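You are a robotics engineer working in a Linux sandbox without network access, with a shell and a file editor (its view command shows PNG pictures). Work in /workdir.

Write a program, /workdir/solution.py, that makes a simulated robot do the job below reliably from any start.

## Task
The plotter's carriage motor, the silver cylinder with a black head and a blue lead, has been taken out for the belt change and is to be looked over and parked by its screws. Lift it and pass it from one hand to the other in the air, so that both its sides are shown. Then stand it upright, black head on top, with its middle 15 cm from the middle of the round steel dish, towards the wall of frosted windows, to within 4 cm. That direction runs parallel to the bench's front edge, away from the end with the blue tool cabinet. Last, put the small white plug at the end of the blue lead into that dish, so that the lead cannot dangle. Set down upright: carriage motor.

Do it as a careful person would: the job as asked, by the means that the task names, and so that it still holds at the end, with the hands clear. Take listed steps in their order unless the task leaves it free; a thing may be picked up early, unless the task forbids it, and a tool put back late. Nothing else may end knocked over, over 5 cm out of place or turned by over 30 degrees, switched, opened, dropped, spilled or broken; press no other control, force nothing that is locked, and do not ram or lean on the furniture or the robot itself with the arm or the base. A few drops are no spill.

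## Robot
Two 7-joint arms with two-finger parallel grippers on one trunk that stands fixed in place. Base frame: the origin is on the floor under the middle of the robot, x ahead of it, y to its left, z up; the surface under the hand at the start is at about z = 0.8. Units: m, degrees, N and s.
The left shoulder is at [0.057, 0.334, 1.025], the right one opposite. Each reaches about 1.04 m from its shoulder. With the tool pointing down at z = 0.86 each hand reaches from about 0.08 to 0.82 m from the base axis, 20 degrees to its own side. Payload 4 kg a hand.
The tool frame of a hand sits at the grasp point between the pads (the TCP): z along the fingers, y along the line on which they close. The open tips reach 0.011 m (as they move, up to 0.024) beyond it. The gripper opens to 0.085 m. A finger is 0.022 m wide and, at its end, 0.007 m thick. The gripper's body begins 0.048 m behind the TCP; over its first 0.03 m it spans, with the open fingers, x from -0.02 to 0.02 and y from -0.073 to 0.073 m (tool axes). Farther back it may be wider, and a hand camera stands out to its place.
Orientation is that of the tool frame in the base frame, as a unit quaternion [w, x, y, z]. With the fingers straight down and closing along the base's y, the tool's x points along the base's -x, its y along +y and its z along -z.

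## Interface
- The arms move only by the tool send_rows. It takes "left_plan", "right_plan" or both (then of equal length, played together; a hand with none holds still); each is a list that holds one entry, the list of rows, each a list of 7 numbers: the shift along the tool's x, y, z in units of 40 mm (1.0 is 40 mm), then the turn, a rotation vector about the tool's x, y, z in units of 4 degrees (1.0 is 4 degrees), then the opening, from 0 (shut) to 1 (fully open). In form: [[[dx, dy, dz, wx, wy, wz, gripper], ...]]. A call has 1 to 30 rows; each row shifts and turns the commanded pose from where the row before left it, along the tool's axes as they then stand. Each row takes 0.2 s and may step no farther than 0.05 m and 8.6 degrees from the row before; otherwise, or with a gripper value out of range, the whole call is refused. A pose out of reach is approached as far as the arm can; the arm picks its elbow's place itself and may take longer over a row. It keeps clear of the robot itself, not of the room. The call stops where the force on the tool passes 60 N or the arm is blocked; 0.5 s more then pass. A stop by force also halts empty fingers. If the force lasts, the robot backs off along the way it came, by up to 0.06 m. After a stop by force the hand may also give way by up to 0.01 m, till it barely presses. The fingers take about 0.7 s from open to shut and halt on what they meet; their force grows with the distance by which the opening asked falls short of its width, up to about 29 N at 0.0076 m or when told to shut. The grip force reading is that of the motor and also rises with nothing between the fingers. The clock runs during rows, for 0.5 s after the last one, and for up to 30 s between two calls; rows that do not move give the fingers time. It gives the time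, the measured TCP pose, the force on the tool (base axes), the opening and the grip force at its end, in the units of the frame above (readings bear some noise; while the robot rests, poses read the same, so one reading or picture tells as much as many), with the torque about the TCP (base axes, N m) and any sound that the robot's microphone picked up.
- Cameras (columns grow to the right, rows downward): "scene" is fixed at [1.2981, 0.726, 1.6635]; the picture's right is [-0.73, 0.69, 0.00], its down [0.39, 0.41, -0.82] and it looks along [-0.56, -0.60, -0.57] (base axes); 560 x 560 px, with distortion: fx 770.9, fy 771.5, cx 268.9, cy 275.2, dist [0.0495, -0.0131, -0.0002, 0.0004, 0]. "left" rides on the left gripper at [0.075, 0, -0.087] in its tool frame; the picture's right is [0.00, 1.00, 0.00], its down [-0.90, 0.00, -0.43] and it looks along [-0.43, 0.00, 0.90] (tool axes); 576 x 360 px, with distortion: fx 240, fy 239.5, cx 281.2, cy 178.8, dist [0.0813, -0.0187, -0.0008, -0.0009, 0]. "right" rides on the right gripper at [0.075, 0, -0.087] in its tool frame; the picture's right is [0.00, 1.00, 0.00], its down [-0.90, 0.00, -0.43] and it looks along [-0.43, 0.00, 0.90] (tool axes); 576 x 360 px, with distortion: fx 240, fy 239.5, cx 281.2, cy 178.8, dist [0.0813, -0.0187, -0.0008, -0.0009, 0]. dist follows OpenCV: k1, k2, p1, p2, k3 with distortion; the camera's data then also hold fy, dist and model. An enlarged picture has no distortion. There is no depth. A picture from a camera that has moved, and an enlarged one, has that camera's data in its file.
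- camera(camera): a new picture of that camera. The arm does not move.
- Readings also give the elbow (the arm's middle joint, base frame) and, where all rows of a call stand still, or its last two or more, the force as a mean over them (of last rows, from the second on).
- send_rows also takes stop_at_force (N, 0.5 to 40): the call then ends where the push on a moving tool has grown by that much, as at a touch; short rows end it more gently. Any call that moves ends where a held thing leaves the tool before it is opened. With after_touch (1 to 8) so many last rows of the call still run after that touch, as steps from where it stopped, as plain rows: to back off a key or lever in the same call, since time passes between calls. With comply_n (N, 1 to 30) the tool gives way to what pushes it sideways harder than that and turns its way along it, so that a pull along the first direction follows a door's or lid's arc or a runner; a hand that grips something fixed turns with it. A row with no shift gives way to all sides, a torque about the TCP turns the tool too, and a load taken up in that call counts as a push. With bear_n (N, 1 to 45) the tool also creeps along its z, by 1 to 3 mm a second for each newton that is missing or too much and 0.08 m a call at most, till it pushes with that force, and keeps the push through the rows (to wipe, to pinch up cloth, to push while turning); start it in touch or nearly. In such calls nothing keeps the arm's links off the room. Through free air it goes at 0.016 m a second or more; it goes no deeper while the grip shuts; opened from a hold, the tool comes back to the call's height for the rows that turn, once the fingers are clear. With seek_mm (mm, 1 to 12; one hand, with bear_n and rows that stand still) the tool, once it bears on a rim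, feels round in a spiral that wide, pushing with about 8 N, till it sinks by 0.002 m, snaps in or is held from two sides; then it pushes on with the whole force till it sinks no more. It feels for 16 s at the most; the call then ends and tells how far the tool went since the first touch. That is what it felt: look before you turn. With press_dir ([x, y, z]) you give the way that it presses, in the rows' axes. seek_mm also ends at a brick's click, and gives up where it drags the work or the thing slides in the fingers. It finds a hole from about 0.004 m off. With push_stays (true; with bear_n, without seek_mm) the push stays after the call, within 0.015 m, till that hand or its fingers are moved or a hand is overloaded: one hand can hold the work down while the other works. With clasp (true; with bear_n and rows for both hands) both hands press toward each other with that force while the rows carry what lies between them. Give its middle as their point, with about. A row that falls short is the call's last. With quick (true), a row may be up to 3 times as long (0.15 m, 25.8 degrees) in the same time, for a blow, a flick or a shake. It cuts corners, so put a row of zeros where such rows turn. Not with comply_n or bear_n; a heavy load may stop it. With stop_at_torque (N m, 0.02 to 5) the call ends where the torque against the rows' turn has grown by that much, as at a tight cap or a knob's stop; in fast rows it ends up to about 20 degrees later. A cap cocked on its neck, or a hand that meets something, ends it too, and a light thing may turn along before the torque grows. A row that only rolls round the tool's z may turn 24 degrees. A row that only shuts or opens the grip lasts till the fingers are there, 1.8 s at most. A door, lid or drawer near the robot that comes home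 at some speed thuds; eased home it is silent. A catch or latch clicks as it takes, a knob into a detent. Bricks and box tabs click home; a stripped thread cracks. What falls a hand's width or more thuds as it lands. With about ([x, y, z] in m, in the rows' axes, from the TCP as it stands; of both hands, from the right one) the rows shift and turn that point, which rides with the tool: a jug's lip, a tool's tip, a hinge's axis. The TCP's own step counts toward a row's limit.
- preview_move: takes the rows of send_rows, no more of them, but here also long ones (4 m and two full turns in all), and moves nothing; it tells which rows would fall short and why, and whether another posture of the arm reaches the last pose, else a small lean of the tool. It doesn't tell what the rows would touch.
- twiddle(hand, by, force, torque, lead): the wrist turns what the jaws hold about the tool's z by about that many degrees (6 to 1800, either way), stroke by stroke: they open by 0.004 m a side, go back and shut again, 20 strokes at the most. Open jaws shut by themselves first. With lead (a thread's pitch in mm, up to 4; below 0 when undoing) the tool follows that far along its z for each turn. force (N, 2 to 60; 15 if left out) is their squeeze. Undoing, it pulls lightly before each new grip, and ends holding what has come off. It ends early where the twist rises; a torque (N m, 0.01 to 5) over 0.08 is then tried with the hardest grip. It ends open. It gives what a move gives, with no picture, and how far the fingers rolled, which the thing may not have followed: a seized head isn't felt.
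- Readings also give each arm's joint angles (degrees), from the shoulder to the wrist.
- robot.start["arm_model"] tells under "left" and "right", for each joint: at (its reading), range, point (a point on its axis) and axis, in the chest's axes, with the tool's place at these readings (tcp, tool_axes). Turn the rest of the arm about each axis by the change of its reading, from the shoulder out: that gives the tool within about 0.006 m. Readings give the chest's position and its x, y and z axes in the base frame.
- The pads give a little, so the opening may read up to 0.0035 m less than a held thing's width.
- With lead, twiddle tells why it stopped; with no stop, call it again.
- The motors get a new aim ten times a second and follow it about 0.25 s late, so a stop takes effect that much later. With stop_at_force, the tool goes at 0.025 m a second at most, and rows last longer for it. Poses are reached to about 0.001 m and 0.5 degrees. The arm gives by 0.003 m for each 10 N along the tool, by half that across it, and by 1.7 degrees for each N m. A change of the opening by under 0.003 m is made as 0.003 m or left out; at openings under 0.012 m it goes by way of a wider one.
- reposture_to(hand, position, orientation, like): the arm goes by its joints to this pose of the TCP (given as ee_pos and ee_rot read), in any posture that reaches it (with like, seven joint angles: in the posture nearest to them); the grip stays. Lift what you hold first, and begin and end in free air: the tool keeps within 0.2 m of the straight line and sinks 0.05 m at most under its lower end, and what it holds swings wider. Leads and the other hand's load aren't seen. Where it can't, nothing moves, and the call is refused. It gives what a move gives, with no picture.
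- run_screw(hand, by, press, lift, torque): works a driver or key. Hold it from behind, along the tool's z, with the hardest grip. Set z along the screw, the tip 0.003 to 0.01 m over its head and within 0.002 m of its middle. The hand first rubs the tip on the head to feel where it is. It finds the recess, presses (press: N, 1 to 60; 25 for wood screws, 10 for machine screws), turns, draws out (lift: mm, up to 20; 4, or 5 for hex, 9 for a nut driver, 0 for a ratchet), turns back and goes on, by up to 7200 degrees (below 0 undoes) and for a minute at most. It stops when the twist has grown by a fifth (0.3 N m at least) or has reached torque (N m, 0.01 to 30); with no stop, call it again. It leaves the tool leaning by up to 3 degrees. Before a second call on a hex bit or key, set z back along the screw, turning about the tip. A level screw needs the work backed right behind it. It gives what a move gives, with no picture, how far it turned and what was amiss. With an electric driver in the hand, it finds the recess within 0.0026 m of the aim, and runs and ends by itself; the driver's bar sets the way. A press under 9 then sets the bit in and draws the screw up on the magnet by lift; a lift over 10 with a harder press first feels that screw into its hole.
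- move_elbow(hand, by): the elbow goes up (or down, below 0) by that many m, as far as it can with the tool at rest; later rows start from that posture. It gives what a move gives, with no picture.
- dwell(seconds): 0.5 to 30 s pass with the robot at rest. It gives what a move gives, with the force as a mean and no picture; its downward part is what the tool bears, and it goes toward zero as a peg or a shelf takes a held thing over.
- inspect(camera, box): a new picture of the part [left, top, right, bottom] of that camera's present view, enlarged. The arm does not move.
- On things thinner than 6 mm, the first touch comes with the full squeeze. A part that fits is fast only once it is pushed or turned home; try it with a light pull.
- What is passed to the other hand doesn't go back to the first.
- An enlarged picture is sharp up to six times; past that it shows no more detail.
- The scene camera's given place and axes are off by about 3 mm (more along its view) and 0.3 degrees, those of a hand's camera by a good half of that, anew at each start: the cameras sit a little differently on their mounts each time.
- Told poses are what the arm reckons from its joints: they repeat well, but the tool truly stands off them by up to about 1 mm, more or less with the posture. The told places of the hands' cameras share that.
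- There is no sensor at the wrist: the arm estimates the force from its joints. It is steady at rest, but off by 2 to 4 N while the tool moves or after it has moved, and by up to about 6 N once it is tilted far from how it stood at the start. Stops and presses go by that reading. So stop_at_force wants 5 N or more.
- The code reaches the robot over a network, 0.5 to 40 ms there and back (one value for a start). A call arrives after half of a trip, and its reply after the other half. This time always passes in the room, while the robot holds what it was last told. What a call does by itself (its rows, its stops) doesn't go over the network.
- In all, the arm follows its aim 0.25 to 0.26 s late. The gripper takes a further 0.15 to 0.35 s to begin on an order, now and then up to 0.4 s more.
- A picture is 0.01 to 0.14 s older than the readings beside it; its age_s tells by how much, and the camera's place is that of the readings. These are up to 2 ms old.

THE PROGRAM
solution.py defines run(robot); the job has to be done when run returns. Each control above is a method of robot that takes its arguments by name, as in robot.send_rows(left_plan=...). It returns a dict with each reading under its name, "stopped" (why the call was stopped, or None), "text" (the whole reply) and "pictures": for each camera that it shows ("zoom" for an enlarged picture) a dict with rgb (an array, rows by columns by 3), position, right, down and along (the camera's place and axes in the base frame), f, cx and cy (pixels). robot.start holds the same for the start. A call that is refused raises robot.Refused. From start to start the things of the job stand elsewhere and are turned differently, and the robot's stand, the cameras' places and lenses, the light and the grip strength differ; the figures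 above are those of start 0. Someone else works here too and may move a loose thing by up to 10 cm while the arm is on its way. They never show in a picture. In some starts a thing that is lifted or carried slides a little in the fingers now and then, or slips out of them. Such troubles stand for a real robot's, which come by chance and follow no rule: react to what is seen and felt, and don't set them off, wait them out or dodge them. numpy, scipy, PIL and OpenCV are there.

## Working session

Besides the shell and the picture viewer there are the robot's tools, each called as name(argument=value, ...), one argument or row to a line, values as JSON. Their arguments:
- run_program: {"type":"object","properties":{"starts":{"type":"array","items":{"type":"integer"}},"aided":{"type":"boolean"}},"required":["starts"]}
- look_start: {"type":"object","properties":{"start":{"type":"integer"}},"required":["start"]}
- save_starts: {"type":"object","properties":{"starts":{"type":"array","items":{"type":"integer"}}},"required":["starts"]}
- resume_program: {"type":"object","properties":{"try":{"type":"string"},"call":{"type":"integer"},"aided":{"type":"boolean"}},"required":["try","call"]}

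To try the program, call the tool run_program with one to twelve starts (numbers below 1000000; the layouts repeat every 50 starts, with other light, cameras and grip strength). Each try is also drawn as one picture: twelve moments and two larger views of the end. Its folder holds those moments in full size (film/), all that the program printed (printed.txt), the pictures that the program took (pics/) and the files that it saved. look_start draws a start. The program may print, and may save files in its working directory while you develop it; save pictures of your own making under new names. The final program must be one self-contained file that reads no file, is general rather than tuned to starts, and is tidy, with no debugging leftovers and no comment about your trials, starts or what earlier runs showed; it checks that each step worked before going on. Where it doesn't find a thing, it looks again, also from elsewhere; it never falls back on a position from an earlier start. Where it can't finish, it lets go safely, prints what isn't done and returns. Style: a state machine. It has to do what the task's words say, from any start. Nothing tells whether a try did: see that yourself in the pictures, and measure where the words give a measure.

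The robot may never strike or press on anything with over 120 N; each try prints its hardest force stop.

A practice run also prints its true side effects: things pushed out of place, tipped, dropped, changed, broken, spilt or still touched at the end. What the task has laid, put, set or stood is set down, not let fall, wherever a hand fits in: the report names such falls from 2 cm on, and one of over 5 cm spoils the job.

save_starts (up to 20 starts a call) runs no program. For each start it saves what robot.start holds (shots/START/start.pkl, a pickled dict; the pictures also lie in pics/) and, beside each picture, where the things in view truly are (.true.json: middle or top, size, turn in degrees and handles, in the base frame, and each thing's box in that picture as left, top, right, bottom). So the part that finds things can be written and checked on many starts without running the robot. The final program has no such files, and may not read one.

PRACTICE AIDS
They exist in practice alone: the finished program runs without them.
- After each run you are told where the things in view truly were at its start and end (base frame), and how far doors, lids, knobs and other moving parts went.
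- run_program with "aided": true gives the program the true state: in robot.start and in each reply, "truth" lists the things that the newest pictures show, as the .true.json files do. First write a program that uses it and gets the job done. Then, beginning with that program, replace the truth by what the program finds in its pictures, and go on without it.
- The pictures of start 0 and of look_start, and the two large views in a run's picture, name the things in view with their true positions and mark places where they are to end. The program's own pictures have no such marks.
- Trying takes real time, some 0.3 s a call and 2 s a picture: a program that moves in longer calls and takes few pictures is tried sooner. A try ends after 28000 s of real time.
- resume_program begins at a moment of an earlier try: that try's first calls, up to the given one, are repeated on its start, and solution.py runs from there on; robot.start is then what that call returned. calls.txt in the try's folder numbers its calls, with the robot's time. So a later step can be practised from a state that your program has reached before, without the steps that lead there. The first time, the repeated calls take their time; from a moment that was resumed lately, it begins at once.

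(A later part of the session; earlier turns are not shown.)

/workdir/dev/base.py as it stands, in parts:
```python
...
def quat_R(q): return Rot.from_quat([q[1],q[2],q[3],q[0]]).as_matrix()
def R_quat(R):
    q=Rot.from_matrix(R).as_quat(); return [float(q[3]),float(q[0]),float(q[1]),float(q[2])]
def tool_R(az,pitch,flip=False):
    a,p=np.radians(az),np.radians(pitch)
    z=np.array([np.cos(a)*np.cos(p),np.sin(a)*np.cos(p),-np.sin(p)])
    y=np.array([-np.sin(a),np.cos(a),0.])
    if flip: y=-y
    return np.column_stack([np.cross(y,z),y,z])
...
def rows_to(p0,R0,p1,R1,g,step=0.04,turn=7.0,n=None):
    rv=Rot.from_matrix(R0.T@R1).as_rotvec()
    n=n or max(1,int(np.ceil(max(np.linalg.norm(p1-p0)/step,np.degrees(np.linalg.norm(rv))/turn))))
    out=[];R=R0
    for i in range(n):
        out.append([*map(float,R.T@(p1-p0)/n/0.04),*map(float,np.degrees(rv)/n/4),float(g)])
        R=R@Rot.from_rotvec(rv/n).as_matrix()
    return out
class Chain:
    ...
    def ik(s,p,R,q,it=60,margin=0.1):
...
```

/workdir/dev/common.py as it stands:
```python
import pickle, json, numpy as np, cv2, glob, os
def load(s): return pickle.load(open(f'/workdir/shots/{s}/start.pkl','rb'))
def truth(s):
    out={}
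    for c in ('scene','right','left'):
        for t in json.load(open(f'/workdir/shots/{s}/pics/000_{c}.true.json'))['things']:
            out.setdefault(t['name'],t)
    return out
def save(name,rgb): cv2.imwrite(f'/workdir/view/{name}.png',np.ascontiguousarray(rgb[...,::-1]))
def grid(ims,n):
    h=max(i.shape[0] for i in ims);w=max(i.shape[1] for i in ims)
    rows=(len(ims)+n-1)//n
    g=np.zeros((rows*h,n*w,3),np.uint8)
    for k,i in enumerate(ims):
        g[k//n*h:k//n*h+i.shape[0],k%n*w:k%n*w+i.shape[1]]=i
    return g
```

View /workdir/view/a.png

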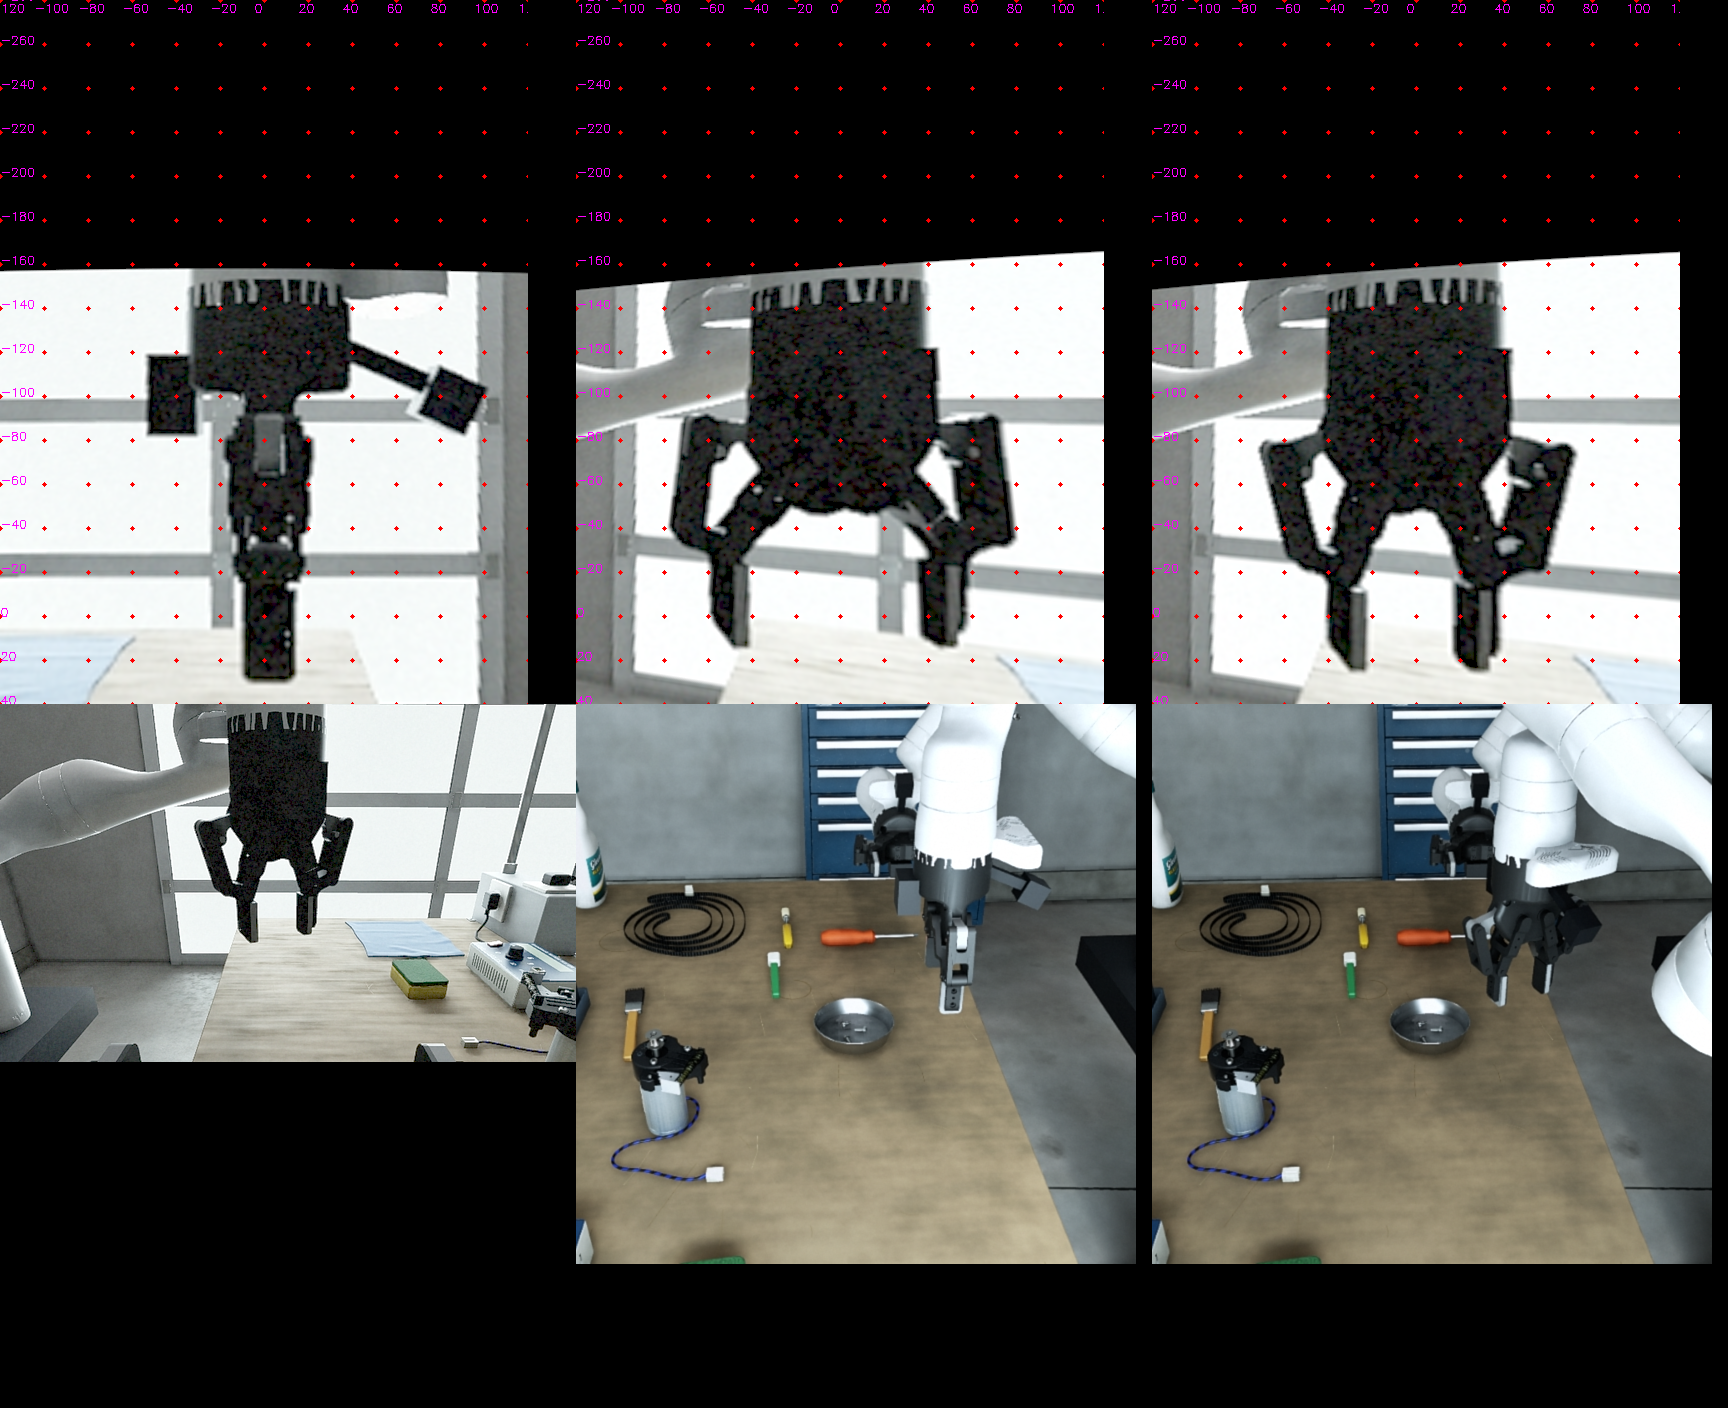

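```bash
cd /workdir/dev; cat > geo.py <<'E'
from base import *
def hand_boxes(w):
    h=w/2; dz=np.sqrt(57.5**2-(h-5.7)**2)-44.2
    b=[]
    for s in (1,-1):
        for x,y0,y1,z0,z1 in [(11,h,h+8,-10+dz,11+dz),(11,h,h+13,-26+dz,-5+dz),(14,h,h+31,-45+dz,-24+dz),(20,h-6,h+14,-60,-28+dz),(14,h,73,-92,-42+dz)]:
            b.append([-x,x,*sorted((s*y0,s*y1)),z0,z1])
    b+=[[-20,20,-42,42,-103,-48],[-38,38,-38,38,-300,-103],[-56,-35,-20,20,-118,-82],[66,98,-13,13,-113,-83],[35,70,-5,5,-125,-103],[35,82,-45,45,-172,-145]]
    b=np.array(b,float)
    return (b[:,0::2]+b[:,1::2])/2,(b[:,1::2]-b[:,0::2])/2
def dist(P,boxes):
    c,h=boxes
    d=np.abs(P[...,None,:]-c)-h
    return (np.linalg.norm(np.maximum(d,0),axis=-1)+np.minimum(d.max(-1),0)).min(-1)
def box_pts(boxes,step=6,zmin=-130):
    out=[]
    for c,h in zip(*boxes):
        g=[np.linspace(-k,k,max(2,int(2*k/step)+1)) for k in h]
        P=np.stack(np.meshgrid(*g),-1).reshape(-1,3)
        P=P[(np.abs(np.abs(P)-h)<1e-6).sum(1)>=2]+c
        out.append(P[P[:,2]>zmin])
    return np.concatenate(out)
def ring(x,y,r,n=24): t=np.arange(n)*2*np.pi/n; return np.c_[x+r*np.cos(t),y+r*np.sin(t)]
def prism(poly,z0,z1,step=5):
    poly=np.array(poly,float);o=[]
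    for a,b in zip(poly,np.roll(poly,-1,0)):
        n=max(1,int(np.linalg.norm(b-a)/step));o+=[a+(b-a)*k/n for k in range(n)]
    o=np.array(o)
    return np.concatenate([np.c_[o,np.full(len(o),z)] for z in np.linspace(z0,z1,max(2,int((z1-z0)/10)+2))])
HEAD=np.concatenate([prism(ring(0,0,27),82,105),prism([(-19,18),(-16,47),(-10,54),(1,54),(10,51),(17,44),(24,26),(22,16)],87,105),
 prism([(-24,10),(-30,8),(-32.5,-3),(-29,-14),(-22,-15)],92,104),prism([(26,11),(42,11),(42,19),(46,20),(49,17),(49,9),(40,1),(27,-1)],89,104),
 prism([(25,45),(55,55),(55,35),(38,22),(27,16)],100,104),prism([(54,34),(54,56),(56,56),(56,34)],100,117),prism([(-8,48),(-8,57),(54,57),(54,48)],107,117),
 prism(ring(-8,45,6,8),78,87),prism(ring(-8,45,3,6),68,78),prism(ring(0,0,9,8),115,130)])
LEAD=np.array([[-x,0,12] for x in (26,30,35,40,46,52)],float)
def grasp(a,z,p,d):
    R=tool_R(a+180,p,True); return np.array([0,0,z])-R[:,2]*d,R
OPEN,SHUT=hand_boxes(85),hand_boxes(48)
def clear(g,P):
    p,R=g;L=(P-p)@R
    return min(dist(L,SHUT).min(),dist(L,hand_boxes(66)).min(),min(dist(L+[0,0,s],OPEN).min() for s in (0,10,20,35,50,70,90)))
OP,SP=box_pts(OPEN),box_pts(SHUT)
def floor(g): p,R=g; return min((OP@R.T+p)[:,2].min(),(SP@R.T+p)[:,2].min())
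def hands(g1,g2):
    return min(clear(g1,SP@g2[1].T+g2[0]),clear(g2,SP@g1[1].T+g1[0]))
if __name__=='__main__':
    A=np.arange(0,360,15)
    print(' '*26,' '.join('%3d'%a for a in A))
    for z,p,d in [(24,25,8),(26,22,8),(26,25,8),(28,22,8),(28,25,8),(24,30,8),(30,18,8),(45,20,5),(62,5,8),(62,10,8),(64,10,8),(62,15,8),(64,15,8),(62,25,8)]:
        print('z%d p%d d%d floor %4.1f'%(z,p,d,floor(grasp(0,z,p,d))),'  ',' '.join('%3d'%clear(grasp(a,z,p,d),HEAD) for a in A))
    print('lead                      ',' '.join('%3d'%clear(grasp(a,27,24,8),LEAD) for a in A))
    for lo,hi in [((26,24,8),(64,10,8)),((26,24,8),(64,5,8)),((26,24,10),(64,15,10)),((26,24,4),(64,10,4))]:
        print(lo,hi,[(D,round(hands(grasp(0,*lo),grasp(D,*hi)),1)) for D in (100,110,120,130,140,150,165,180)])
E
python3 geo.py | sed 's/np.float64//g'
```

```text
                             0  15  30  45  60  75  90 105 120 135 150 165 180 195 210 225 240 255 270 285 300 315 330 345
z24 p25 d8 floor  8.4     18   9   8   0   3   1   0   0   0   2   6  10  15  22  22  22  22  22  22  22  22  22  22  19
z26 p22 d8 floor  7.8     20   7   5   3   4   2   1   0   1   3   6  10  15  23  23  23  23  23  23  23  23  23  23  21
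z26 p25 d8 floor 10.4     16  10   8   0   2   0  -2  -2  -1   1   4   8  13  20  20  20  20  20  20  20  20  20  20  18
z28 p22 d8 floor  9.8     18   8   7   4   2   0   0  -1   0   1   5   8  13  21  21  21  21  21  21  21  21  21  21  19
z28 p25 d8 floor 12.4     14  12   8   1   0  -2  -3  -4  -2   0   2   6  11  19  19  19  19  19  19  19  19  19  19  16
z24 p30 d8 floor  7.8     11   9   1  -4   0  -4  -5  -6  -4  -2   2   6  12  17  17  17  17  17  17  17  17  17  17  13
z30 p18 d8 floor  4.6     20   7   3   3   3   2   1   1   2   3   6   9  14  22  22  22  22  22  22  22  22  22  22  22
z45 p20 d5 floor 22.1      4   3   0  -8  -8  -4  -6  -6  -4  -9  -9  -2   3   8   8   8   8   8   8   8   8   8   8   5
z62 p5 d8 floor 14.1      1  -3  -6  -7  -8  -7   0   0  -3  -9 -10  -6  -3  -2   2   4   4   4   4   4   4   4   3   2
z62 p10 d8 floor 22.5     -1  -3  -6  -8  -9  -7  -1  -3  -3  -9 -10  -6  -3  -3   2   3   3   3   3   3   3   1   0  -1
z64 p10 d8 floor 24.5     -2  -3  -6  -8  -9  -7  -2  -4  -5  -9 -10  -6  -3  -2   1   3   2   3   3   3   2   0  -1  -3
z62 p15 d8 floor 31.2     -2  -3  -6  -9  -9  -7  -3  -5  -7  -9 -10  -6  -3  -3   1   1   1   1   1   1   1  -1  -3  -5
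z64 p15 d8 floor 33.2     -3  -5  -7  -8  -9  -8  -4  -7  -9  -9  -9  -6  -3  -3   0   0   0   0   0   0   0  -3  -5  -6
z62 p25 d8 floor 46.4     -8 -13 -17 -19 -17 -11  -7  -9  -9  -9 -10  -8  -3  -3  -2  -2  -2  -1  -1  -1  -2  -7  -8  -8
lead                        29  23  17  11   4   0   2   5   8   7   7  11  19  11   7   7   8   5   2   0   4  11  17  23
(26, 24, 8) (64, 10, 8) [(100, (-11.9)), (110, (-8.9)), (120, (-8.0)), (130, (-5.1)), (140, (-3.7)), (150, (-4.1)), (165, (-3.3)), (180, (3.4))]
(26, 24, 8) (64, 5, 8) [(100, (-13.7)), (110, (-9.7)), (120, (-7.6)), (130, (-5.7)), (140, (-3.6)), (150, (-3.9)), (165, (-3.3)), (180, (2.8))]
(26, 24, 10) (64, 15, 10) [(100, (-8.7)), (110, (-7.2)), (120, (-5.8)), (130, (-3.5)), (140, (-3.6)), (150, (-3.3)), (165, (0.7)), (180, (7.5))]
(26, 24, 4) (64, 10, 4) [(100, (-12.8)), (110, (-9.5)), (120, (-8.2)), (130, (-6.3)), (140, (-4.9)), (150, (-5.6)), (165, (-7.2)), (180, (-2.0))]
```

```bash
cd /workdir/dev; cat > geo2.py <<'E'
from geo import *
H56=hand_boxes(57);P56=box_pts(H56)
def headgrasp(p,flip,z=96,d=2,a=236):
    R=tool_R(a+180,p,flip); return np.array([0,0,z])-R[:,2]*d,R
def sweep(g,P,shut):
    p,R=g;L=(P-p)@R
    return min(dist(L,shut).min(),min(dist(L+[0,0,s],OPEN).min() for s in (0,10,20,35,50,70,90)))
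Bs={}
for p in (20,30,45,60,75,90,105,120,135):
  for flip in (True,False):
    g=headgrasp(p,flip,96,2 if p>=75 else 6)
    L=(HEAD-g[0])@g[1]
    body=(H56[0][[2,3,4,7,8,9,10,11,12,13,14,15]],H56[1][[2,3,4,7,8,9,10,11,12,13,14,15]])
    c=min(dist(L,body).min(),min(dist(L+[0,0,s],OPEN).min() for s in (0,10,20,35,50,70,90)))
    print(p,flip,round(c,1),round(floor(g)))
    if c>3: Bs[p,flip]=g
for z,p,d in [(26,22,8),(30,20,6),(36,20,4),(40,15,4)]:
  print('A',z,p,d,'floor',round(floor(grasp(0,z,p,d))))
  A=np.arange(135,406,15)
  print('alpha     ',' '.join('%3d'%a for a in A))
  print('motor     ',' '.join('%3d'%clear(grasp(a,z,p,d),HEAD) for a in A))
  for k,g in Bs.items():
    o=[]
    for a in A:
        ga=grasp(a,z,p,d)
        o.append(min(sweep(g,SP@ga[1].T+ga[0],H56),sweep(ga,P56@g[1].T+g[0],SHUT)))
    print('%4d %5s'%k,' '.join('%3d'%x for x in o))
E
time python3 geo2.py
```

```text
20 True 1.8 73
20 False 1.8 34
30 True 1.8 79
30 False 1.8 56
45 True 3.2 77
45 False 3.2 77
60 True 5.3 77
60 False 5.3 77
75 True 5.8 75
75 False 5.8 75
90 True 8.4 77
90 False 8.4 77
105 True 4.5 75
105 False 4.5 75
120 True -0.2 74
120 False -0.2 74
135 True -9.0 75
135 False -9.0 75
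A 26 22 8 floor 8
alpha      135 150 165 180 195 210 225 240 255 270 285 300 315 330 345 360 375 390 405
motor        3   6  10  15  23  23  23  23  23  23  23  23  23  23  21  20   7   5   3
  45  True   4  -3 -11 -13 -13 -19 -19 -19 -19 -17 -12 -12  -8   0  12  17  19  22  25
  45 False   4  -3 -11 -13 -13 -19 -25 -28 -19 -17 -12 -12  -8   0  12  17  19  22  25
  60  True   0 -10 -13 -12 -13 -12 -12  -8 -12 -13 -11 -12 -12  -3   5  18  20  23  27
  60 False   0 -10 -13 -12 -13 -12 -13 -13 -12 -13 -11 -12 -12  -3   5  18  20  23  27
  75  True  -7 -12 -13 -12  -4   1   0   0   0  -3  -9 -13 -13 -10  -3   8  18  20  23
  75 False  -7 -12 -13 -12  -4   0  -8  -8  -2  -3  -9 -13 -13 -10  -3   8  18  20  23
  90  True -12 -10 -10  -4   7  17  21  23  20  12   1  -7 -12 -10 -10  -4   7  17   8
  90 False -12 -10 -10  -4   7  17   8   8  11  12   1  -7 -12 -10 -10  -4   7  17  21
 105  True -13 -10  -3   8  18  20  23  25  21  19  14   1  -7 -12 -13 -12  -4   0  -8
 105 False -13 -10  -3   8  18  20  23  25  21  19  14   1  -7 -12 -13 -12  -4   1   0
A 30 20 6 floor 7
alpha      135 150 165 180 195 210 225 240 255 270 285 300 315 330 345 360 375 390 405
motor        1   4   8  12  21  21  21  21  21  21  21  21  21  21  20  18   7   6   4
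  45  True   5  -3 -11 -11 -15 -19 -19 -19 -18 -18 -11 -12  -8   1  13  14  17  19  22
  45 False   5  -3 -11 -11 -15 -19 -25 -27 -18 -18 -11 -12  -8   1  13  14  17  19  22
  60  True   0 -10 -13 -12 -13 -11 -12  -9 -10 -12 -12 -12 -11  -2   6  15  18  21  24
  60 False   0 -10 -13 -12 -13 -11 -13 -12 -12 -12 -12 -12 -11  -2   6  15  18  21  24
  75  True  -5 -12 -12 -11  -6   2   0   0   0  -1  -9 -13 -13 -10  -2  10  16  18  21
  75 False  -5 -12 -12 -11  -6   1  -7  -9   0  -1  -9 -13 -13 -10  -2  10  16  18  21
  90  True -11 -11  -9  -2   9  16  19  20  17  14   3  -5 -11 -11  -9  -2   9  16  10
  90 False -11 -11  -9  -2   9  16  10  10  12  14   3  -5 -11 -11  -9  -2   9  16  19
 105  True -13 -10  -2  10  16  18  21  22  19  17  15   2  -5 -12 -12 -11  -6   1  -7
 105 False -13 -10  -2  10  16  18  21  22  19  17  15   2  -5 -12 -12 -11  -6   2   0
A 36 20 4 floor 13
alpha      135 150 165 180 195 210 225 240 255 270 285 300 315 330 345 360 375 390 405
motor       -3   0   2   7  15  15  15  15  15  15  15  15  15  15  14  13  11   3   0
  45  True   7  -3 -10 -11 -15 -19 -18 -19 -19 -17 -11 -13  -8   1   9   9  11  14  17
  45 False   7  -3 -10 -11 -15 -19 -26 -33 -19 -17 -11 -13  -8   1   9   9  11  14  17
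  60  True   0  -9 -13 -12 -15 -15 -12 -11 -14 -15 -14 -13 -11  -3   6  10  12  15  18
  60 False   0  -9 -13 -12 -15 -15 -13 -12 -14 -15 -14 -13 -11  -3   6  10  12  15  18
  75  True  -6 -13 -13 -13  -5   0  -5  -5  -5  -4  -9 -12 -13 -10  -2   8  10  12  15
  75 False  -6 -13 -13 -13  -5   0  -9  -9  -1  -4  -9 -12 -13 -10  -2   8  10  12  15
  90  True -12 -10 -10  -3   7  11  13  15  12   9   1  -7 -12 -10 -10  -3   7  11   4
  90 False -12 -10 -10  -3   7  11   4   4   8   9   1  -7 -12 -10 -10  -3   7  11  13
 105  True -13 -10  -2   8  10  12  15  17  14  11   9   2  -6 -13 -13 -13  -5   0  -9
 105 False -13 -10  -2   8  10  12  15  17  14  11   9   2  -6 -13 -13 -13  -5   0  -5
A 40 15 4 floor 8
alpha      135 150 165 180 195 210 225 240 255 270 285 300 315 330 345 360 375 390 405
motor       -3  -1   1   8  15  15  15  15  15  15  15  15  15  15  15  14  11   2   0
  45  True  10  -3 -11 -11 -13 -19 -19 -19 -18 -18 -12 -11  -9   3  11   9  10  12  15
  45 False  10  -3 -11 -11 -13 -19 -24 -24 -18 -18 -12 -11  -9   3  11   9  10  12  15
  60  True   3  -9 -13 -12 -13  -7 -11 -10  -7  -8 -12 -12 -12  -3   9   9  11  13  17
  60 False   3  -9 -13 -12 -13  -7 -12 -13 -11  -8 -12 -12 -12  -3   9   9  11  13  17
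  75  True  -4 -13 -11  -8  -1   2   0   0   0   4  -3 -13 -12  -9   3   7   9  12  14
  75 False  -4 -13 -11  -8  -1   9  -7  -9   2   4  -3 -13 -12  -9   3   7   9  12  14
  90  True -12 -11  -7   2   8  10  12  13  11   9   8   0 -12 -11  -7   2   8  10  12
  90 False -12 -11  -7   2   8  10  12  12  11   9   8   0 -12 -11  -7   2   8  10  12
 105  True -12  -9   3   7   9  12  14  15  13  10   8   7  -4 -13 -11  -8  -1   9  -7
 105 False -12  -9   3   7   9  12  14  15  13  10   8   7  -4 -13 -11  -8  -1   2   0
real	0m11.096s
user	0m10.131s
sys	0m1.155s
```

```bash
cd /workdir; cat > dev/exp_lib.py <<'E'
import pickle
class X:
    def __init__(s,robot):
        s.r=robot;s.S=dict(robot.start);s.g={'left':1,'right':1}
        s.ch={h:Chain(s.S['arm_model'][h],s.S['chest position'],s.S['chest axes']) for h in s.g}
    def pose(s,h): return np.array(s.S[h+'_ee_pos']),quat_R(s.S[h+'_ee_rot'])
    def go(s,h,p,R,step=0.03,turn=7,**k):
        rows=rows_to(*s.pose(h),np.array(p),R,s.g[h],step,turn)
        while rows:
            r=s.r.send_rows(**{h+'_plan':[rows[:30]]},**k);s.S.update(r);rows=rows[30:]
            if r['stopped']: print('STOP',r['stopped']);break
        print('  go %.1f'%r['t'],h,'err',np.round((np.array(r[h+'_ee_pos'])-p)*1000,1),round(np.degrees(Rot.from_matrix(R.T@quat_R(r[h+'_ee_rot'])).magnitude()),1),r[h+'_joint angles'],'F',r[h+'_ft_force'],'w',r[h+'_width'])
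    def grip(s,h,g,n=1):
        s.g[h]=g;r=s.r.send_rows(**{h+'_plan':[[[0,0,0,0,0,0,g]]*n]});s.S.update(r)
        print('  grip %.1f'%r['t'],h,r[h+'_width'],r[h+'_gripper_force'],'F',r['left_ft_force'],r['right_ft_force'],r[h+'_ee_pos'],r['stopped'])
    def rep(s,h,p,R):
        c=s.ch[h];q0=np.radians(s.S[h+'_joint angles'])
        seeds=np.radians([[0,45,-10,80,a,b,g] for a in (-90,0,90) for b in (-60,60) for g in (-100,0,100)])
        q,e,pt=c.ik(np.array(p),R,seeds)
        cost=1e3*e-4*pt[:,3,2]+0.1*np.abs(q-q0).sum(1)+3*np.maximum(0,np.abs(q[:,4])-2)+3*np.maximum(0,np.abs(q[:,6])-2)
        q=q[cost.argmin()]
        r=s.r.reposture_to(hand=h,position=list(map(float,p)),orientation=R_quat(R),like=list(map(float,np.degrees(q))));s.S.update(r)
        print('  rep %.1f'%r['t'],h,np.degrees(q).round(),r[h+'_joint angles'],r['stopped'])
    def truth(s,cam='scene'):
        r=s.r.camera(camera=cam);t={x['name']:x for x in r['truth']}
        m=t.get('carriage motor');p=t.get('motor lead plug')
        print('T',m and (m['centre'],m['yaw'],m['tilt']),'plug',p and (p['centre'],p['yaw'],p['tilt']))
        return t
def motor_axis(t):
    m=t['carriage motor'];R=Rot.from_euler('z',m['yaw'],degrees=True).as_matrix()
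    return np.array(m['centre'])-R@[0.0112,0.0146,0.0587],m['yaw']
E
cat dev/base.py dev/exp_lib.py > solution.py; cat >> solution.py <<'E'
def run(robot):
    x=X(robot);h='left'
    t=x.truth()
    for k,d in enumerate((146,136,156,126,166)):
        b,yaw=motor_axis(t)
        R=tool_R(yaw+d+90,90,False)
        if R[0,0]>0: R=tool_R(yaw+d+90,90,True)
        x.go(h,b+[0,0,0.17],R)
        t=x.truth();b,yaw=motor_axis(t)
        R=tool_R(yaw+d+90,90,False)
        if R[0,0]>0: R=tool_R(yaw+d+90,90,True)
        x.go(h,b+[0,0,0.17],R)
        x.go(h,b+[0,0,0.096],R,step=0.015)
        print('DIR',d);x.truth()
        x.grip(h,0);x.truth()
        x.go(h,b+[0,0,0.12],R,step=0.015);x.truth()
        if k==0:
            for i in range(3): x.grip(h,0)
        if k==4:
            for z in (0.05,0.1,0.15,0.2,0.25):
                x.go(h,b+[-z/2,z/2,0.096+z],R,step=0.015);x.truth()
            x.go(h,b+[0,0,0.12],R,step=0.015);x.truth()
        x.go(h,b+[0,0,0.09],R,step=0.005,stop_at_force=6)
        x.grip(h,1);x.go(h,b+[0,0,0.17],R);t=x.truth()
E
```

```text
(no output)
```

run_program(
  starts=[4],
  aided=true,
)

```text
start 4: the program ran to its end; ended at 69 s after 81 calls; force stops 0; side effects: none; picture: runs/006_start4/film.png
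truly, at the start (base frame, m): carriage motor middle [0.62, 0.01, 0.859], turned -88.0 degrees; service bench top [0.67, 0.02, 0.8], turned -90.0 degrees; motor lead plug middle [0.46, 0.139, 0.806], turned 92.0 degrees; steel parts dish middle [0.53, -0.13, 0.813], turned -90.0 degrees; left mount screw middle [0.598, 0.041, 0.908], turned -88.0 degrees; motor pulley middle [0.605, 0.019, 0.92], turned to -0.0 degrees (shut 0.0, open 360.0); motor lead middle [0.579, 0.122, 0.803]; rear mount screw middle [0.636, 0.034, 0.908], turned -88.0 degrees; right mount screw middle [0.613, 0.001, 0.908], turned -88.0 degrees; sponge middle [0.685, 0.3, 0.816]; cover screw middle [0.52, -0.133, 0.807], turned -135.0 degrees; cover screw middle [0.54, -0.149, 0.807], turned 100.0 degrees; tension spring middle [0.659, -0.002, 0.912], turned -88.0 degrees; cover screw middle [0.539, -0.108, 0.807], turned -130.0 degrees; star screwdriver middle [0.484, -0.4, 0.813], turned -90.0 degrees; foam swab middle [0.645, -0.292, 0.806], turned -87.0 degrees
truly, at the end (base frame, m): carriage motor middle [0.618, -0.008, 0.859], turned -101.0 degrees; service bench top [0.67, 0.02, 0.8], turned -90.0 degrees; motor lead plug middle [0.464, 0.154, 0.806], turned 79.0 degrees; steel parts dish middle [0.53, -0.13, 0.813], turned -90.0 degrees; motor pulley middle [0.606, 0.004, 0.92], turned to -0.0 degrees (shut 0.0, open 360.0); left mount screw middle [0.604, 0.027, 0.908], turned -101.0 degrees; right mount screw middle [0.609, -0.015, 0.908], turned -101.0 degrees; rear mount screw middle [0.639, 0.012, 0.908], turned -101.0 degrees; tension spring middle [0.653, -0.029, 0.912], turned -101.0 degrees; motor lead middle [0.585, 0.112, 0.803]; cover screw middle [0.539, -0.108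, 0.807], turned -130.0 degrees; cover screw middle [0.52, -0.133, 0.807], turned -135.0 degrees; cover screw middle [0.54, -0.149, 0.807], turned 100.0 degrees; middle bench drawer middle [0.51, 0.02, 0.691], slid to 0.0 (shut 0.0, open 0.33); sponge middle [0.685, 0.3, 0.816]; dusting brush middle [0.845, -0.172, 0.804], turned -82.0 degrees
truly, parts that move: motor pulley turns from 0 (shut) to 360 (open) degrees: -0 at the start, -0 to -0 on the way, -0 at the end; middle bench drawer slides from 0 (shut) to 330 (open) mm: 0 at the start, 0 to 0 on the way, 0 at the end; volts dial turns from 0 (shut) to 240 (open) degrees: 0 at the start, 0 to 0 on the way, 0 at the end
 109.6, 153.9] F [-0.2, -1.6, 1.0] w 0.0851
T ([0.616, -0.009, 0.859], -107.0, 0) plug ([0.464, 0.138, 0.806], 86.0, 90)
  go 48.5 left err [-0.   0.6 -1. ] 0.3 [12.4, 70.0, -95.7, 42.7, 80.3, 108.2, 153.6] F [0.0, -2.0, -0.3] w 0.0851
  go 50.2 left err [ 0.1 -0.1  0.9] 0.3 [8.9, 74.0, -90.0, 51.7, 77.5, 99.7, 149.4] F [-3.0, -0.9, 1.2] w 0.0851
DIR 166
T ([0.616, -0.009, 0.859], -107.0, 0) plug ([0.464, 0.138, 0.806], 86.0, 90)
  grip 52.0 left 0.0601 40.6 F [-1.8, -0.5, 3.0] [0.7, 0.8, 0.4] [0.605, 0.0057, 0.8986] None
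T ([0.619, -0.009, 0.859], -101.0, 0) plug ([0.464, 0.138, 0.806], 86.0, 90)
  go 52.9 left err [ 0.5  0.  -1.7] 0.3 [10.3, 72.7, -91.1, 48.4, 77.7, 102.5, 150.8] F [-0.3, -3.1, -5.8] w 0.0601
T ([0.619, -0.008, 0.879], -101.0, 1) plug ([0.464, 0.138, 0.806], 86.0, 90)
  go 54.2 left err [-0.2  0.4  0.4] 0.2 [5.1, 69.6, -93.1, 57.1, 74.1, 103.4, 146.3] F [0.2, -1.2, -5.4] w 0.0601
T ([0.594, 0.017, 0.907], -101.0, 1) plug ([0.465, 0.138, 0.806], 88.0, 90)
  go 55.7 left err [ 0.2  0.7 -0.8] 0.2 [1.3, 62.9, -91.6, 60.7, 66.5, 104.2, 145.6] F [0.4, -1.1, -5.9] w 0.0601
T ([0.569, 0.042, 0.955], -101.0, 1) plug ([0.463, 0.141, 0.807], 96.0, 90)
  go 57.2 left err [-0.6 -0.3  0.2] 0.6 [-2.1, 56.0, -91.3, 62.7, 60.0, 105.8, 146.1] F [-0.4, -1.6, -4.8] w 0.0601
T ([0.543, 0.066, 1.007], -102.0, 1) plug ([0.458, 0.146, 0.811], 90.0, 71)
  go 58.8 left err [0.7 0.2 1.2] 0.3 [-5.5, 49.5, -90.7, 61.6, 53.2, 108.3, 148.2] F [-0.9, -0.6, -6.0] w 0.0601
T ([0.519, 0.091, 1.057], -101.0, 1) plug ([0.45, 0.151, 0.811], 43.0, 47)
  go 60.3 left err [ 0.1  0.1 -0.6] 0.4 [-8.7, 43.0, -89.8, 60.2, 47.2, 111.4, 151.6] F [-0.2, -1.8, -5.3] w 0.0601
T ([0.493, 0.116, 1.105], -102.0, 1) plug ([0.455, 0.159, 0.811], 24.0, 27)
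  go 64.8 left err [ 0.7 -0.5 -0.9] 0.0 [10.4, 66.9, -75.6, 48.7, 63.4, 95.1, 153.7] F [0.0, -1.9, -5.0] w 0.0601
T ([0.62, -0.009, 0.879], -101.0, 1) plug ([0.464, 0.159, 0.808], 80.0, 90)
STOP stopped in row 6 (left hand): the force on the tool changed by as much as was asked; the commanded pose now lies on the row's line, as far along as the tool got
  go 66.6 left err [-0.4 -0.2  8.5] 0.2 [9.8, 67.9, -74.6, 51.1, 63.4, 92.6, 152.5] F [-2.8, -1.9, -2.8] w 0.0601
  grip 67.7 left 0.0851 0.0 F [-3.1, -0.7, 1.5] [0.7, 1.0, 0.5] [0.605, 0.0057, 0.899] None
  go 68.8 left err [0.2 0.8 0.5] 0.6 [12.3, 63.1, -74.6, 42.5, 60.4, 99.6, 157.2] F [-0.1, -1.4, 0.4] w 0.0851
T ([0.618, -0.008, 0.859], -101.0, 0) plug ([0.464, 0.154, 0.806], 79.0, 90)
```

```bash
cd /workdir; grep -v "^  go" runs/006_start4/printed.txt | cut -c1-130 | head -48; ls runs/006_start4/pics | grep png | tail -12 | tr '\n' ' '; cd dev; python3 -c "
from common import *
f=sorted(glob.glob('../runs/006_start4/pics/*scene.png'))
save('a',grid([cv2.imread(x)[...,::-1] for x in f[-8:-2]],3))"
```

```text
T ([0.62, 0.01, 0.859], -88.0, 0) plug ([0.46, 0.139, 0.806], 92.0, 90)
T ([0.62, 0.01, 0.859], -88.0, 0) plug ([0.46, 0.139, 0.806], 92.0, 90)
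DIR 146
T ([0.62, 0.01, 0.859], -88.0, 0) plug ([0.46, 0.139, 0.806], 92.0, 90)
  grip 6.9 left 0.0583 39.6 F [-1.1, -1.3, 1.2] [-0.8, 0.4, 0.6] [0.6042, 0.0205, 0.8958] None
T ([0.62, 0.01, 0.859], -88.0, 0) plug ([0.46, 0.139, 0.806], 92.0, 90)
T ([0.621, 0.01, 0.882], -88.0, 1) plug ([0.46, 0.139, 0.806], 92.0, 90)
  grip 8.5 left 0.0583 40.5 F [-1.0, -0.9, -5.7] [-0.7, 0.6, 0.5] [0.6053, 0.0212, 0.9196] None
  grip 9.2 left 0.0583 40.0 F [-1.0, -0.9, -5.8] [-0.7, 0.5, 0.6] [0.6054, 0.0211, 0.9197] None
  grip 9.9 left 0.0583 39.6 F [-1.0, -0.9, -5.8] [-0.7, 0.6, 0.5] [0.6054, 0.0211, 0.9197] None
STOP stopped in row 6 (left hand): the force on the tool changed by as much as was asked; the commanded pose now lies on the row's
  grip 13.2 left 0.0851 0.0 F [-1.7, -0.2, 0.7] [-0.6, 0.5, 1.0] [0.6063, 0.0206, 0.8962] None
T ([0.615, 0.003, 0.859], -87.0, 0) plug ([0.46, 0.139, 0.806], 92.0, 90)
T ([0.615, 0.003, 0.859], -87.0, 0) plug ([0.46, 0.139, 0.806], 92.0, 90)
DIR 136
T ([0.615, 0.003, 0.859], -87.0, 0) plug ([0.46, 0.139, 0.806], 92.0, 90)
  grip 19.2 left 0.0581 40.4 F [-0.5, 1.8, 3.2] [-0.2, 0.7, 0.9] [0.5998, 0.0144, 0.8974] None
T ([0.616, 0.001, 0.859], -95.0, 1) plug ([0.46, 0.139, 0.806], 92.0, 90)
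T ([0.616, 0.0, 0.881], -95.0, 1) plug ([0.46, 0.139, 0.806], 92.0, 90)
STOP stopped in row 6 (left hand): the force on the tool changed by as much as was asked; the commanded pose now lies on the row's
  grip 23.4 left 0.0851 0.0 F [0.2, -0.2, 1.0] [-0.6, 0.8, 0.7] [0.6002, 0.0135, 0.8975] None
T ([0.617, 0.0, 0.859], -95.0, 0) plug ([0.46, 0.139, 0.806], 92.0, 90)
T ([0.617, 0.0, 0.859], -95.0, 0) plug ([0.46, 0.139, 0.806], 92.0, 90)
DIR 156
T ([0.617, 0.0, 0.859], -95.0, 0) plug ([0.46, 0.139, 0.806], 92.0, 90)
  grip 29.7 left 0.0592 40.1 F [-1.7, -1.6, 1.1] [-0.4, 0.9, 0.8] [0.6038, 0.0122, 0.8958] None
T ([0.617, 0.0, 0.859], -95.0, 0) plug ([0.46, 0.139, 0.806], 92.0, 90)
T ([0.616, 0.0, 0.882], -94.0, 0) plug ([0.46, 0.139, 0.806], 92.0, 90)
STOP stopped in row 6 (left hand): the force on the tool changed by as much as was asked; the commanded pose now lies on the row's
  grip 33.9 left 0.0851 0.0 F [-1.6, -0.7, 0.0] [-0.5, 1.1, 0.8] [0.6032, 0.0125, 0.8962] None
T ([0.614, -0.002, 0.859], -93.0, 0) plug ([0.46, 0.139, 0.806], 92.0, 90)
T ([0.614, -0.002, 0.859], -93.0, 0) plug ([0.46, 0.139, 0.806], 92.0, 90)
DIR 126
T ([0.614, -0.002, 0.859], -93.0, 0) plug ([0.46, 0.139, 0.806], 92.0, 90)
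  grip 41.2 left 0.0572 40.4 F [-1.0, -0.6, 4.4] [0.3, 0.8, 0.5] [0.5996, 0.0106, 0.8985] None
T ([0.615, -0.01, 0.859], -107.0, 0) plug ([0.46, 0.139, 0.806], 91.0, 90)
T ([0.616, -0.01, 0.879], -107.0, 1) plug ([0.464, 0.138, 0.806], 87.0, 90)
STOP stopped in row 6 (left hand): the force on the tool changed by as much as was asked; the commanded pose now lies on the row's
  grip 45.1 left 0.0851 0.0 F [-0.5, -1.1, 0.4] [0.4, 0.8, 0.4] [0.6, 0.0103, 0.8986] None
T ([0.616, -0.009, 0.859], -107.0, 0) plug ([0.464, 0.138, 0.806], 86.0, 90)
T ([0.616, -0.009, 0.859], -107.0, 0) plug ([0.464, 0.138, 0.806], 86.0, 90)
DIR 166
T ([0.616, -0.009, 0.859], -107.0, 0) plug ([0.464, 0.138, 0.806], 86.0, 90)
  grip 52.0 left 0.0601 40.6 F [-1.8, -0.5, 3.0] [0.7, 0.8, 0.4] [0.605, 0.0057, 0.8986] None
T ([0.619, -0.009, 0.859], -101.0, 0) plug ([0.464, 0.138, 0.806], 86.0, 90)
T ([0.619, -0.008, 0.879], -101.0, 1) plug ([0.464, 0.138, 0.806], 86.0, 90)
T ([0.594, 0.017, 0.907], -101.0, 1) plug ([0.465, 0.138, 0.806], 88.0, 90)
T ([0.569, 0.042, 0.955], -101.0, 1) plug ([0.463, 0.141, 0.807], 96.0, 90)
057_scene.png 059_scene.png 062_scene.png 064_scene.png 066_scene.png 068_scene.png 070_scene.png 072_scene.png 074_scene.png 076_scene.png 078_scene.png 082_scene.png 
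```

View /workdir/view/a.png

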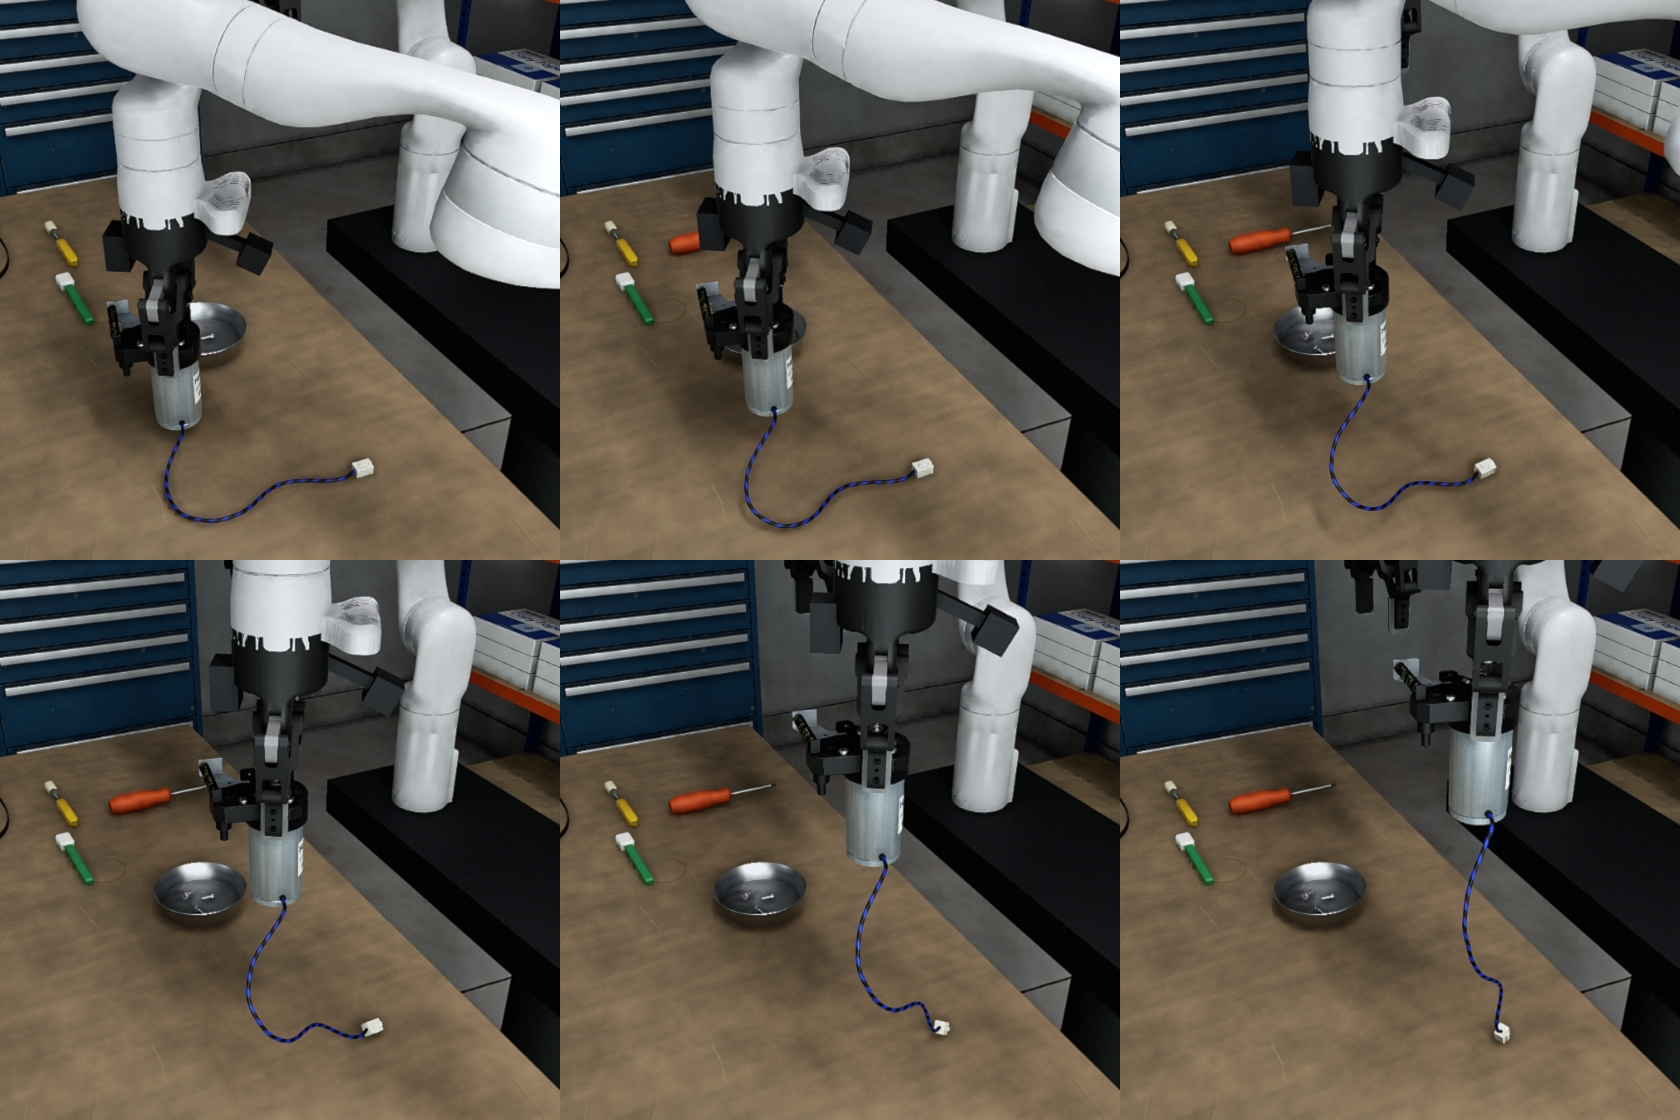

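```bash
cd /workdir/dev; cat > geo3.py <<'E'
from geo import *
H56=hand_boxes(58);P56=box_pts(H56)
def headgrasp(p,flip,z=99,d=0,a=242):
    R=tool_R(a+180,p,flip); return np.array([0,0,z])-R[:,2]*d,R
def sweep(g,P,shut):
    p,R=g;L=(P-p)@R
    return min(dist(L,shut).min(),min(dist(L+[0,0,s],OPEN).min() for s in (0,10,20,35,50,70,90)))
Bs={(p,f):headgrasp(p,f) for p in (75,90,102) for f in (True,False)}
A=np.arange(150,406,10)
print('alpha     ',' '.join('%3d'%a for a in A))
for z,p,d in [(32,21,6),(40,15,7),(44,12,10),(47,10,10),(50,8,12),(56,4,10)]:
  print('A',z,p,d,'floor',round(floor(grasp(0,z,p,d))))
  print('motor     ',' '.join('%3d'%clear(grasp(a,z,p,d),HEAD) for a in A))
  O={}
  for k,g in Bs.items():
    o=[]
    for a in A:
        ga=grasp(a,z,p,d)
        o.append(min(sweep(g,SP@ga[1].T+ga[0],H56),sweep(ga,P56@g[1].T+g[0],SHUT)))
    O[k]=o
  for p in (75,90,102): print('%4d      '%p,' '.join('%3d'%max(x,y) for x,y in zip(O[p,True],O[p,False])))
E
time python3 geo3.py
```

```text
alpha      150 160 170 180 190 200 210 220 230 240 250 260 270 280 290 300 310 320 330 340 350 360 370 380 390 400
A 32 21 6 floor 11
motor        2   4   6  10  16  18  18  18  18  18  18  18  18  18  18  18  18  18  18  17  16  15  13   9   7   4
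  75       -12 -12 -13 -13  -9  -5  -1  -1  -2  -2  -2  -2   0  -3  -9 -13 -12 -12 -13  -8  -3   3  12  14  15  17
  90       -12 -13 -11  -8   0   6  13  15  17  20  18  16  14   9   2  -5  -8 -12 -12 -13 -11  -8   0   6  13  15
 102       -11 -10  -5   1  10  14  15  17  19  21  19  17  16  14  13   5  -2  -7 -13 -12 -12 -13  -9  -5   1   2
A 40 15 7 floor 9
motor       -1   0   3  10  15  15  15  15  15  15  15  15  15  15  15  15  15  15  15  15  15  14  14  10   4   0
  75        -9 -12 -11 -12  -3   0   8   6   1   1   1   1  10   3  -2  -8 -12 -11 -11  -5   2   8   9  10  12  14
  90       -11 -11  -7   3   7   9  10  12  13  15  14  12  11  10   9   3  -2 -10 -11 -11  -7   3   7   9  10  12
 102       -11  -7   0   8  10  11  12  13  15  16  15  14  13  11  10   9   5  -4 -11 -11 -12  -9   0   3   9   6
A 44 12 10 floor 8
motor       -3   0   5  10  11  12  13  12  12  13  12  12  13  12  12  13  12  12  13  12  12  13  11  10   5   0
  75        -2  -4  -6  -4   2   6   7   6   2   3   3   2   8   7   4  -4  -6  -5  -3  -1   5   6   7   8  10  11
  90        -3  -3  -2   7   7   8   8   9  11  14  12  10   9   8   7   8   0  -3  -3  -3  -2   7   7   8   8   9
 102        -3  -1   4   6   7   8  10  11  12  14  13  12  10   9   8   7   6   0  -2  -4  -5  -4   5   6   7   7
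A 47 10 10 floor 8
motor       -4   0   3   7   9  10  11  10  10  11  10  10  11  10  10  11  10  10  11  10  10  10   9   7   4   0
  75         1  -1  -2  -2   4   4   5   6   3   3   3   3   6   5   4  -2  -2  -2   0   2   4   4   5   6   8   9
  90         0   0   0   6   6   6   7   7   9  14  11   8   7   6   6   6   1   0   0   0   0   6   6   6   7   7
 102         0   2   4   5   5   7   8   9  10  13  11  10   9   7   6   5   4   2   1  -1  -2  -1   4   5   5   7
A 50 8 12 floor 8
motor       -4   0   4   5   6   7   9   9   9   9   9   9   9   9   9   9   9   9   9   9   9   7   6   5   4   0
  75         7   4   0   1   2   3   4   7   4   5   4   4   5   3   2   1   1   2   6   7   2   2   3   5   7   8
  90         6   4   4   4   4   4   5   6   9  15  12   7   5   4   4   4   4   4   6   4   4   4   4   4   5   6
 102         6   6   2   3   4   5   6   8   9  13  10   8   7   6   5   3   3   4   7   4   2   3   2   3   4   7
A 56 4 10 floor 7
motor       -4  -2   0   0   0   1   5   6   6   6   6   6   6   6   6   6   6   6   6   6   5   1   0   0   0  -2
  75         5   4   2   0   0   0   1   6   8   9   9   8   3   0   0   0   1   3   4   6   1   0   0   1   3   4
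  90         5   2   1   1   1   1   1   2   7  11  10   4   1   1   1   1   1   1   5   2   1   1   1   1   1   2
 102         4   6   0   0   0   1   2   4   6  11   7   4   3   2   1   0   0   3   5   3   2   1   0   0   0   5
real	0m13.081s
user	0m12.011s
sys	0m1.192s
```

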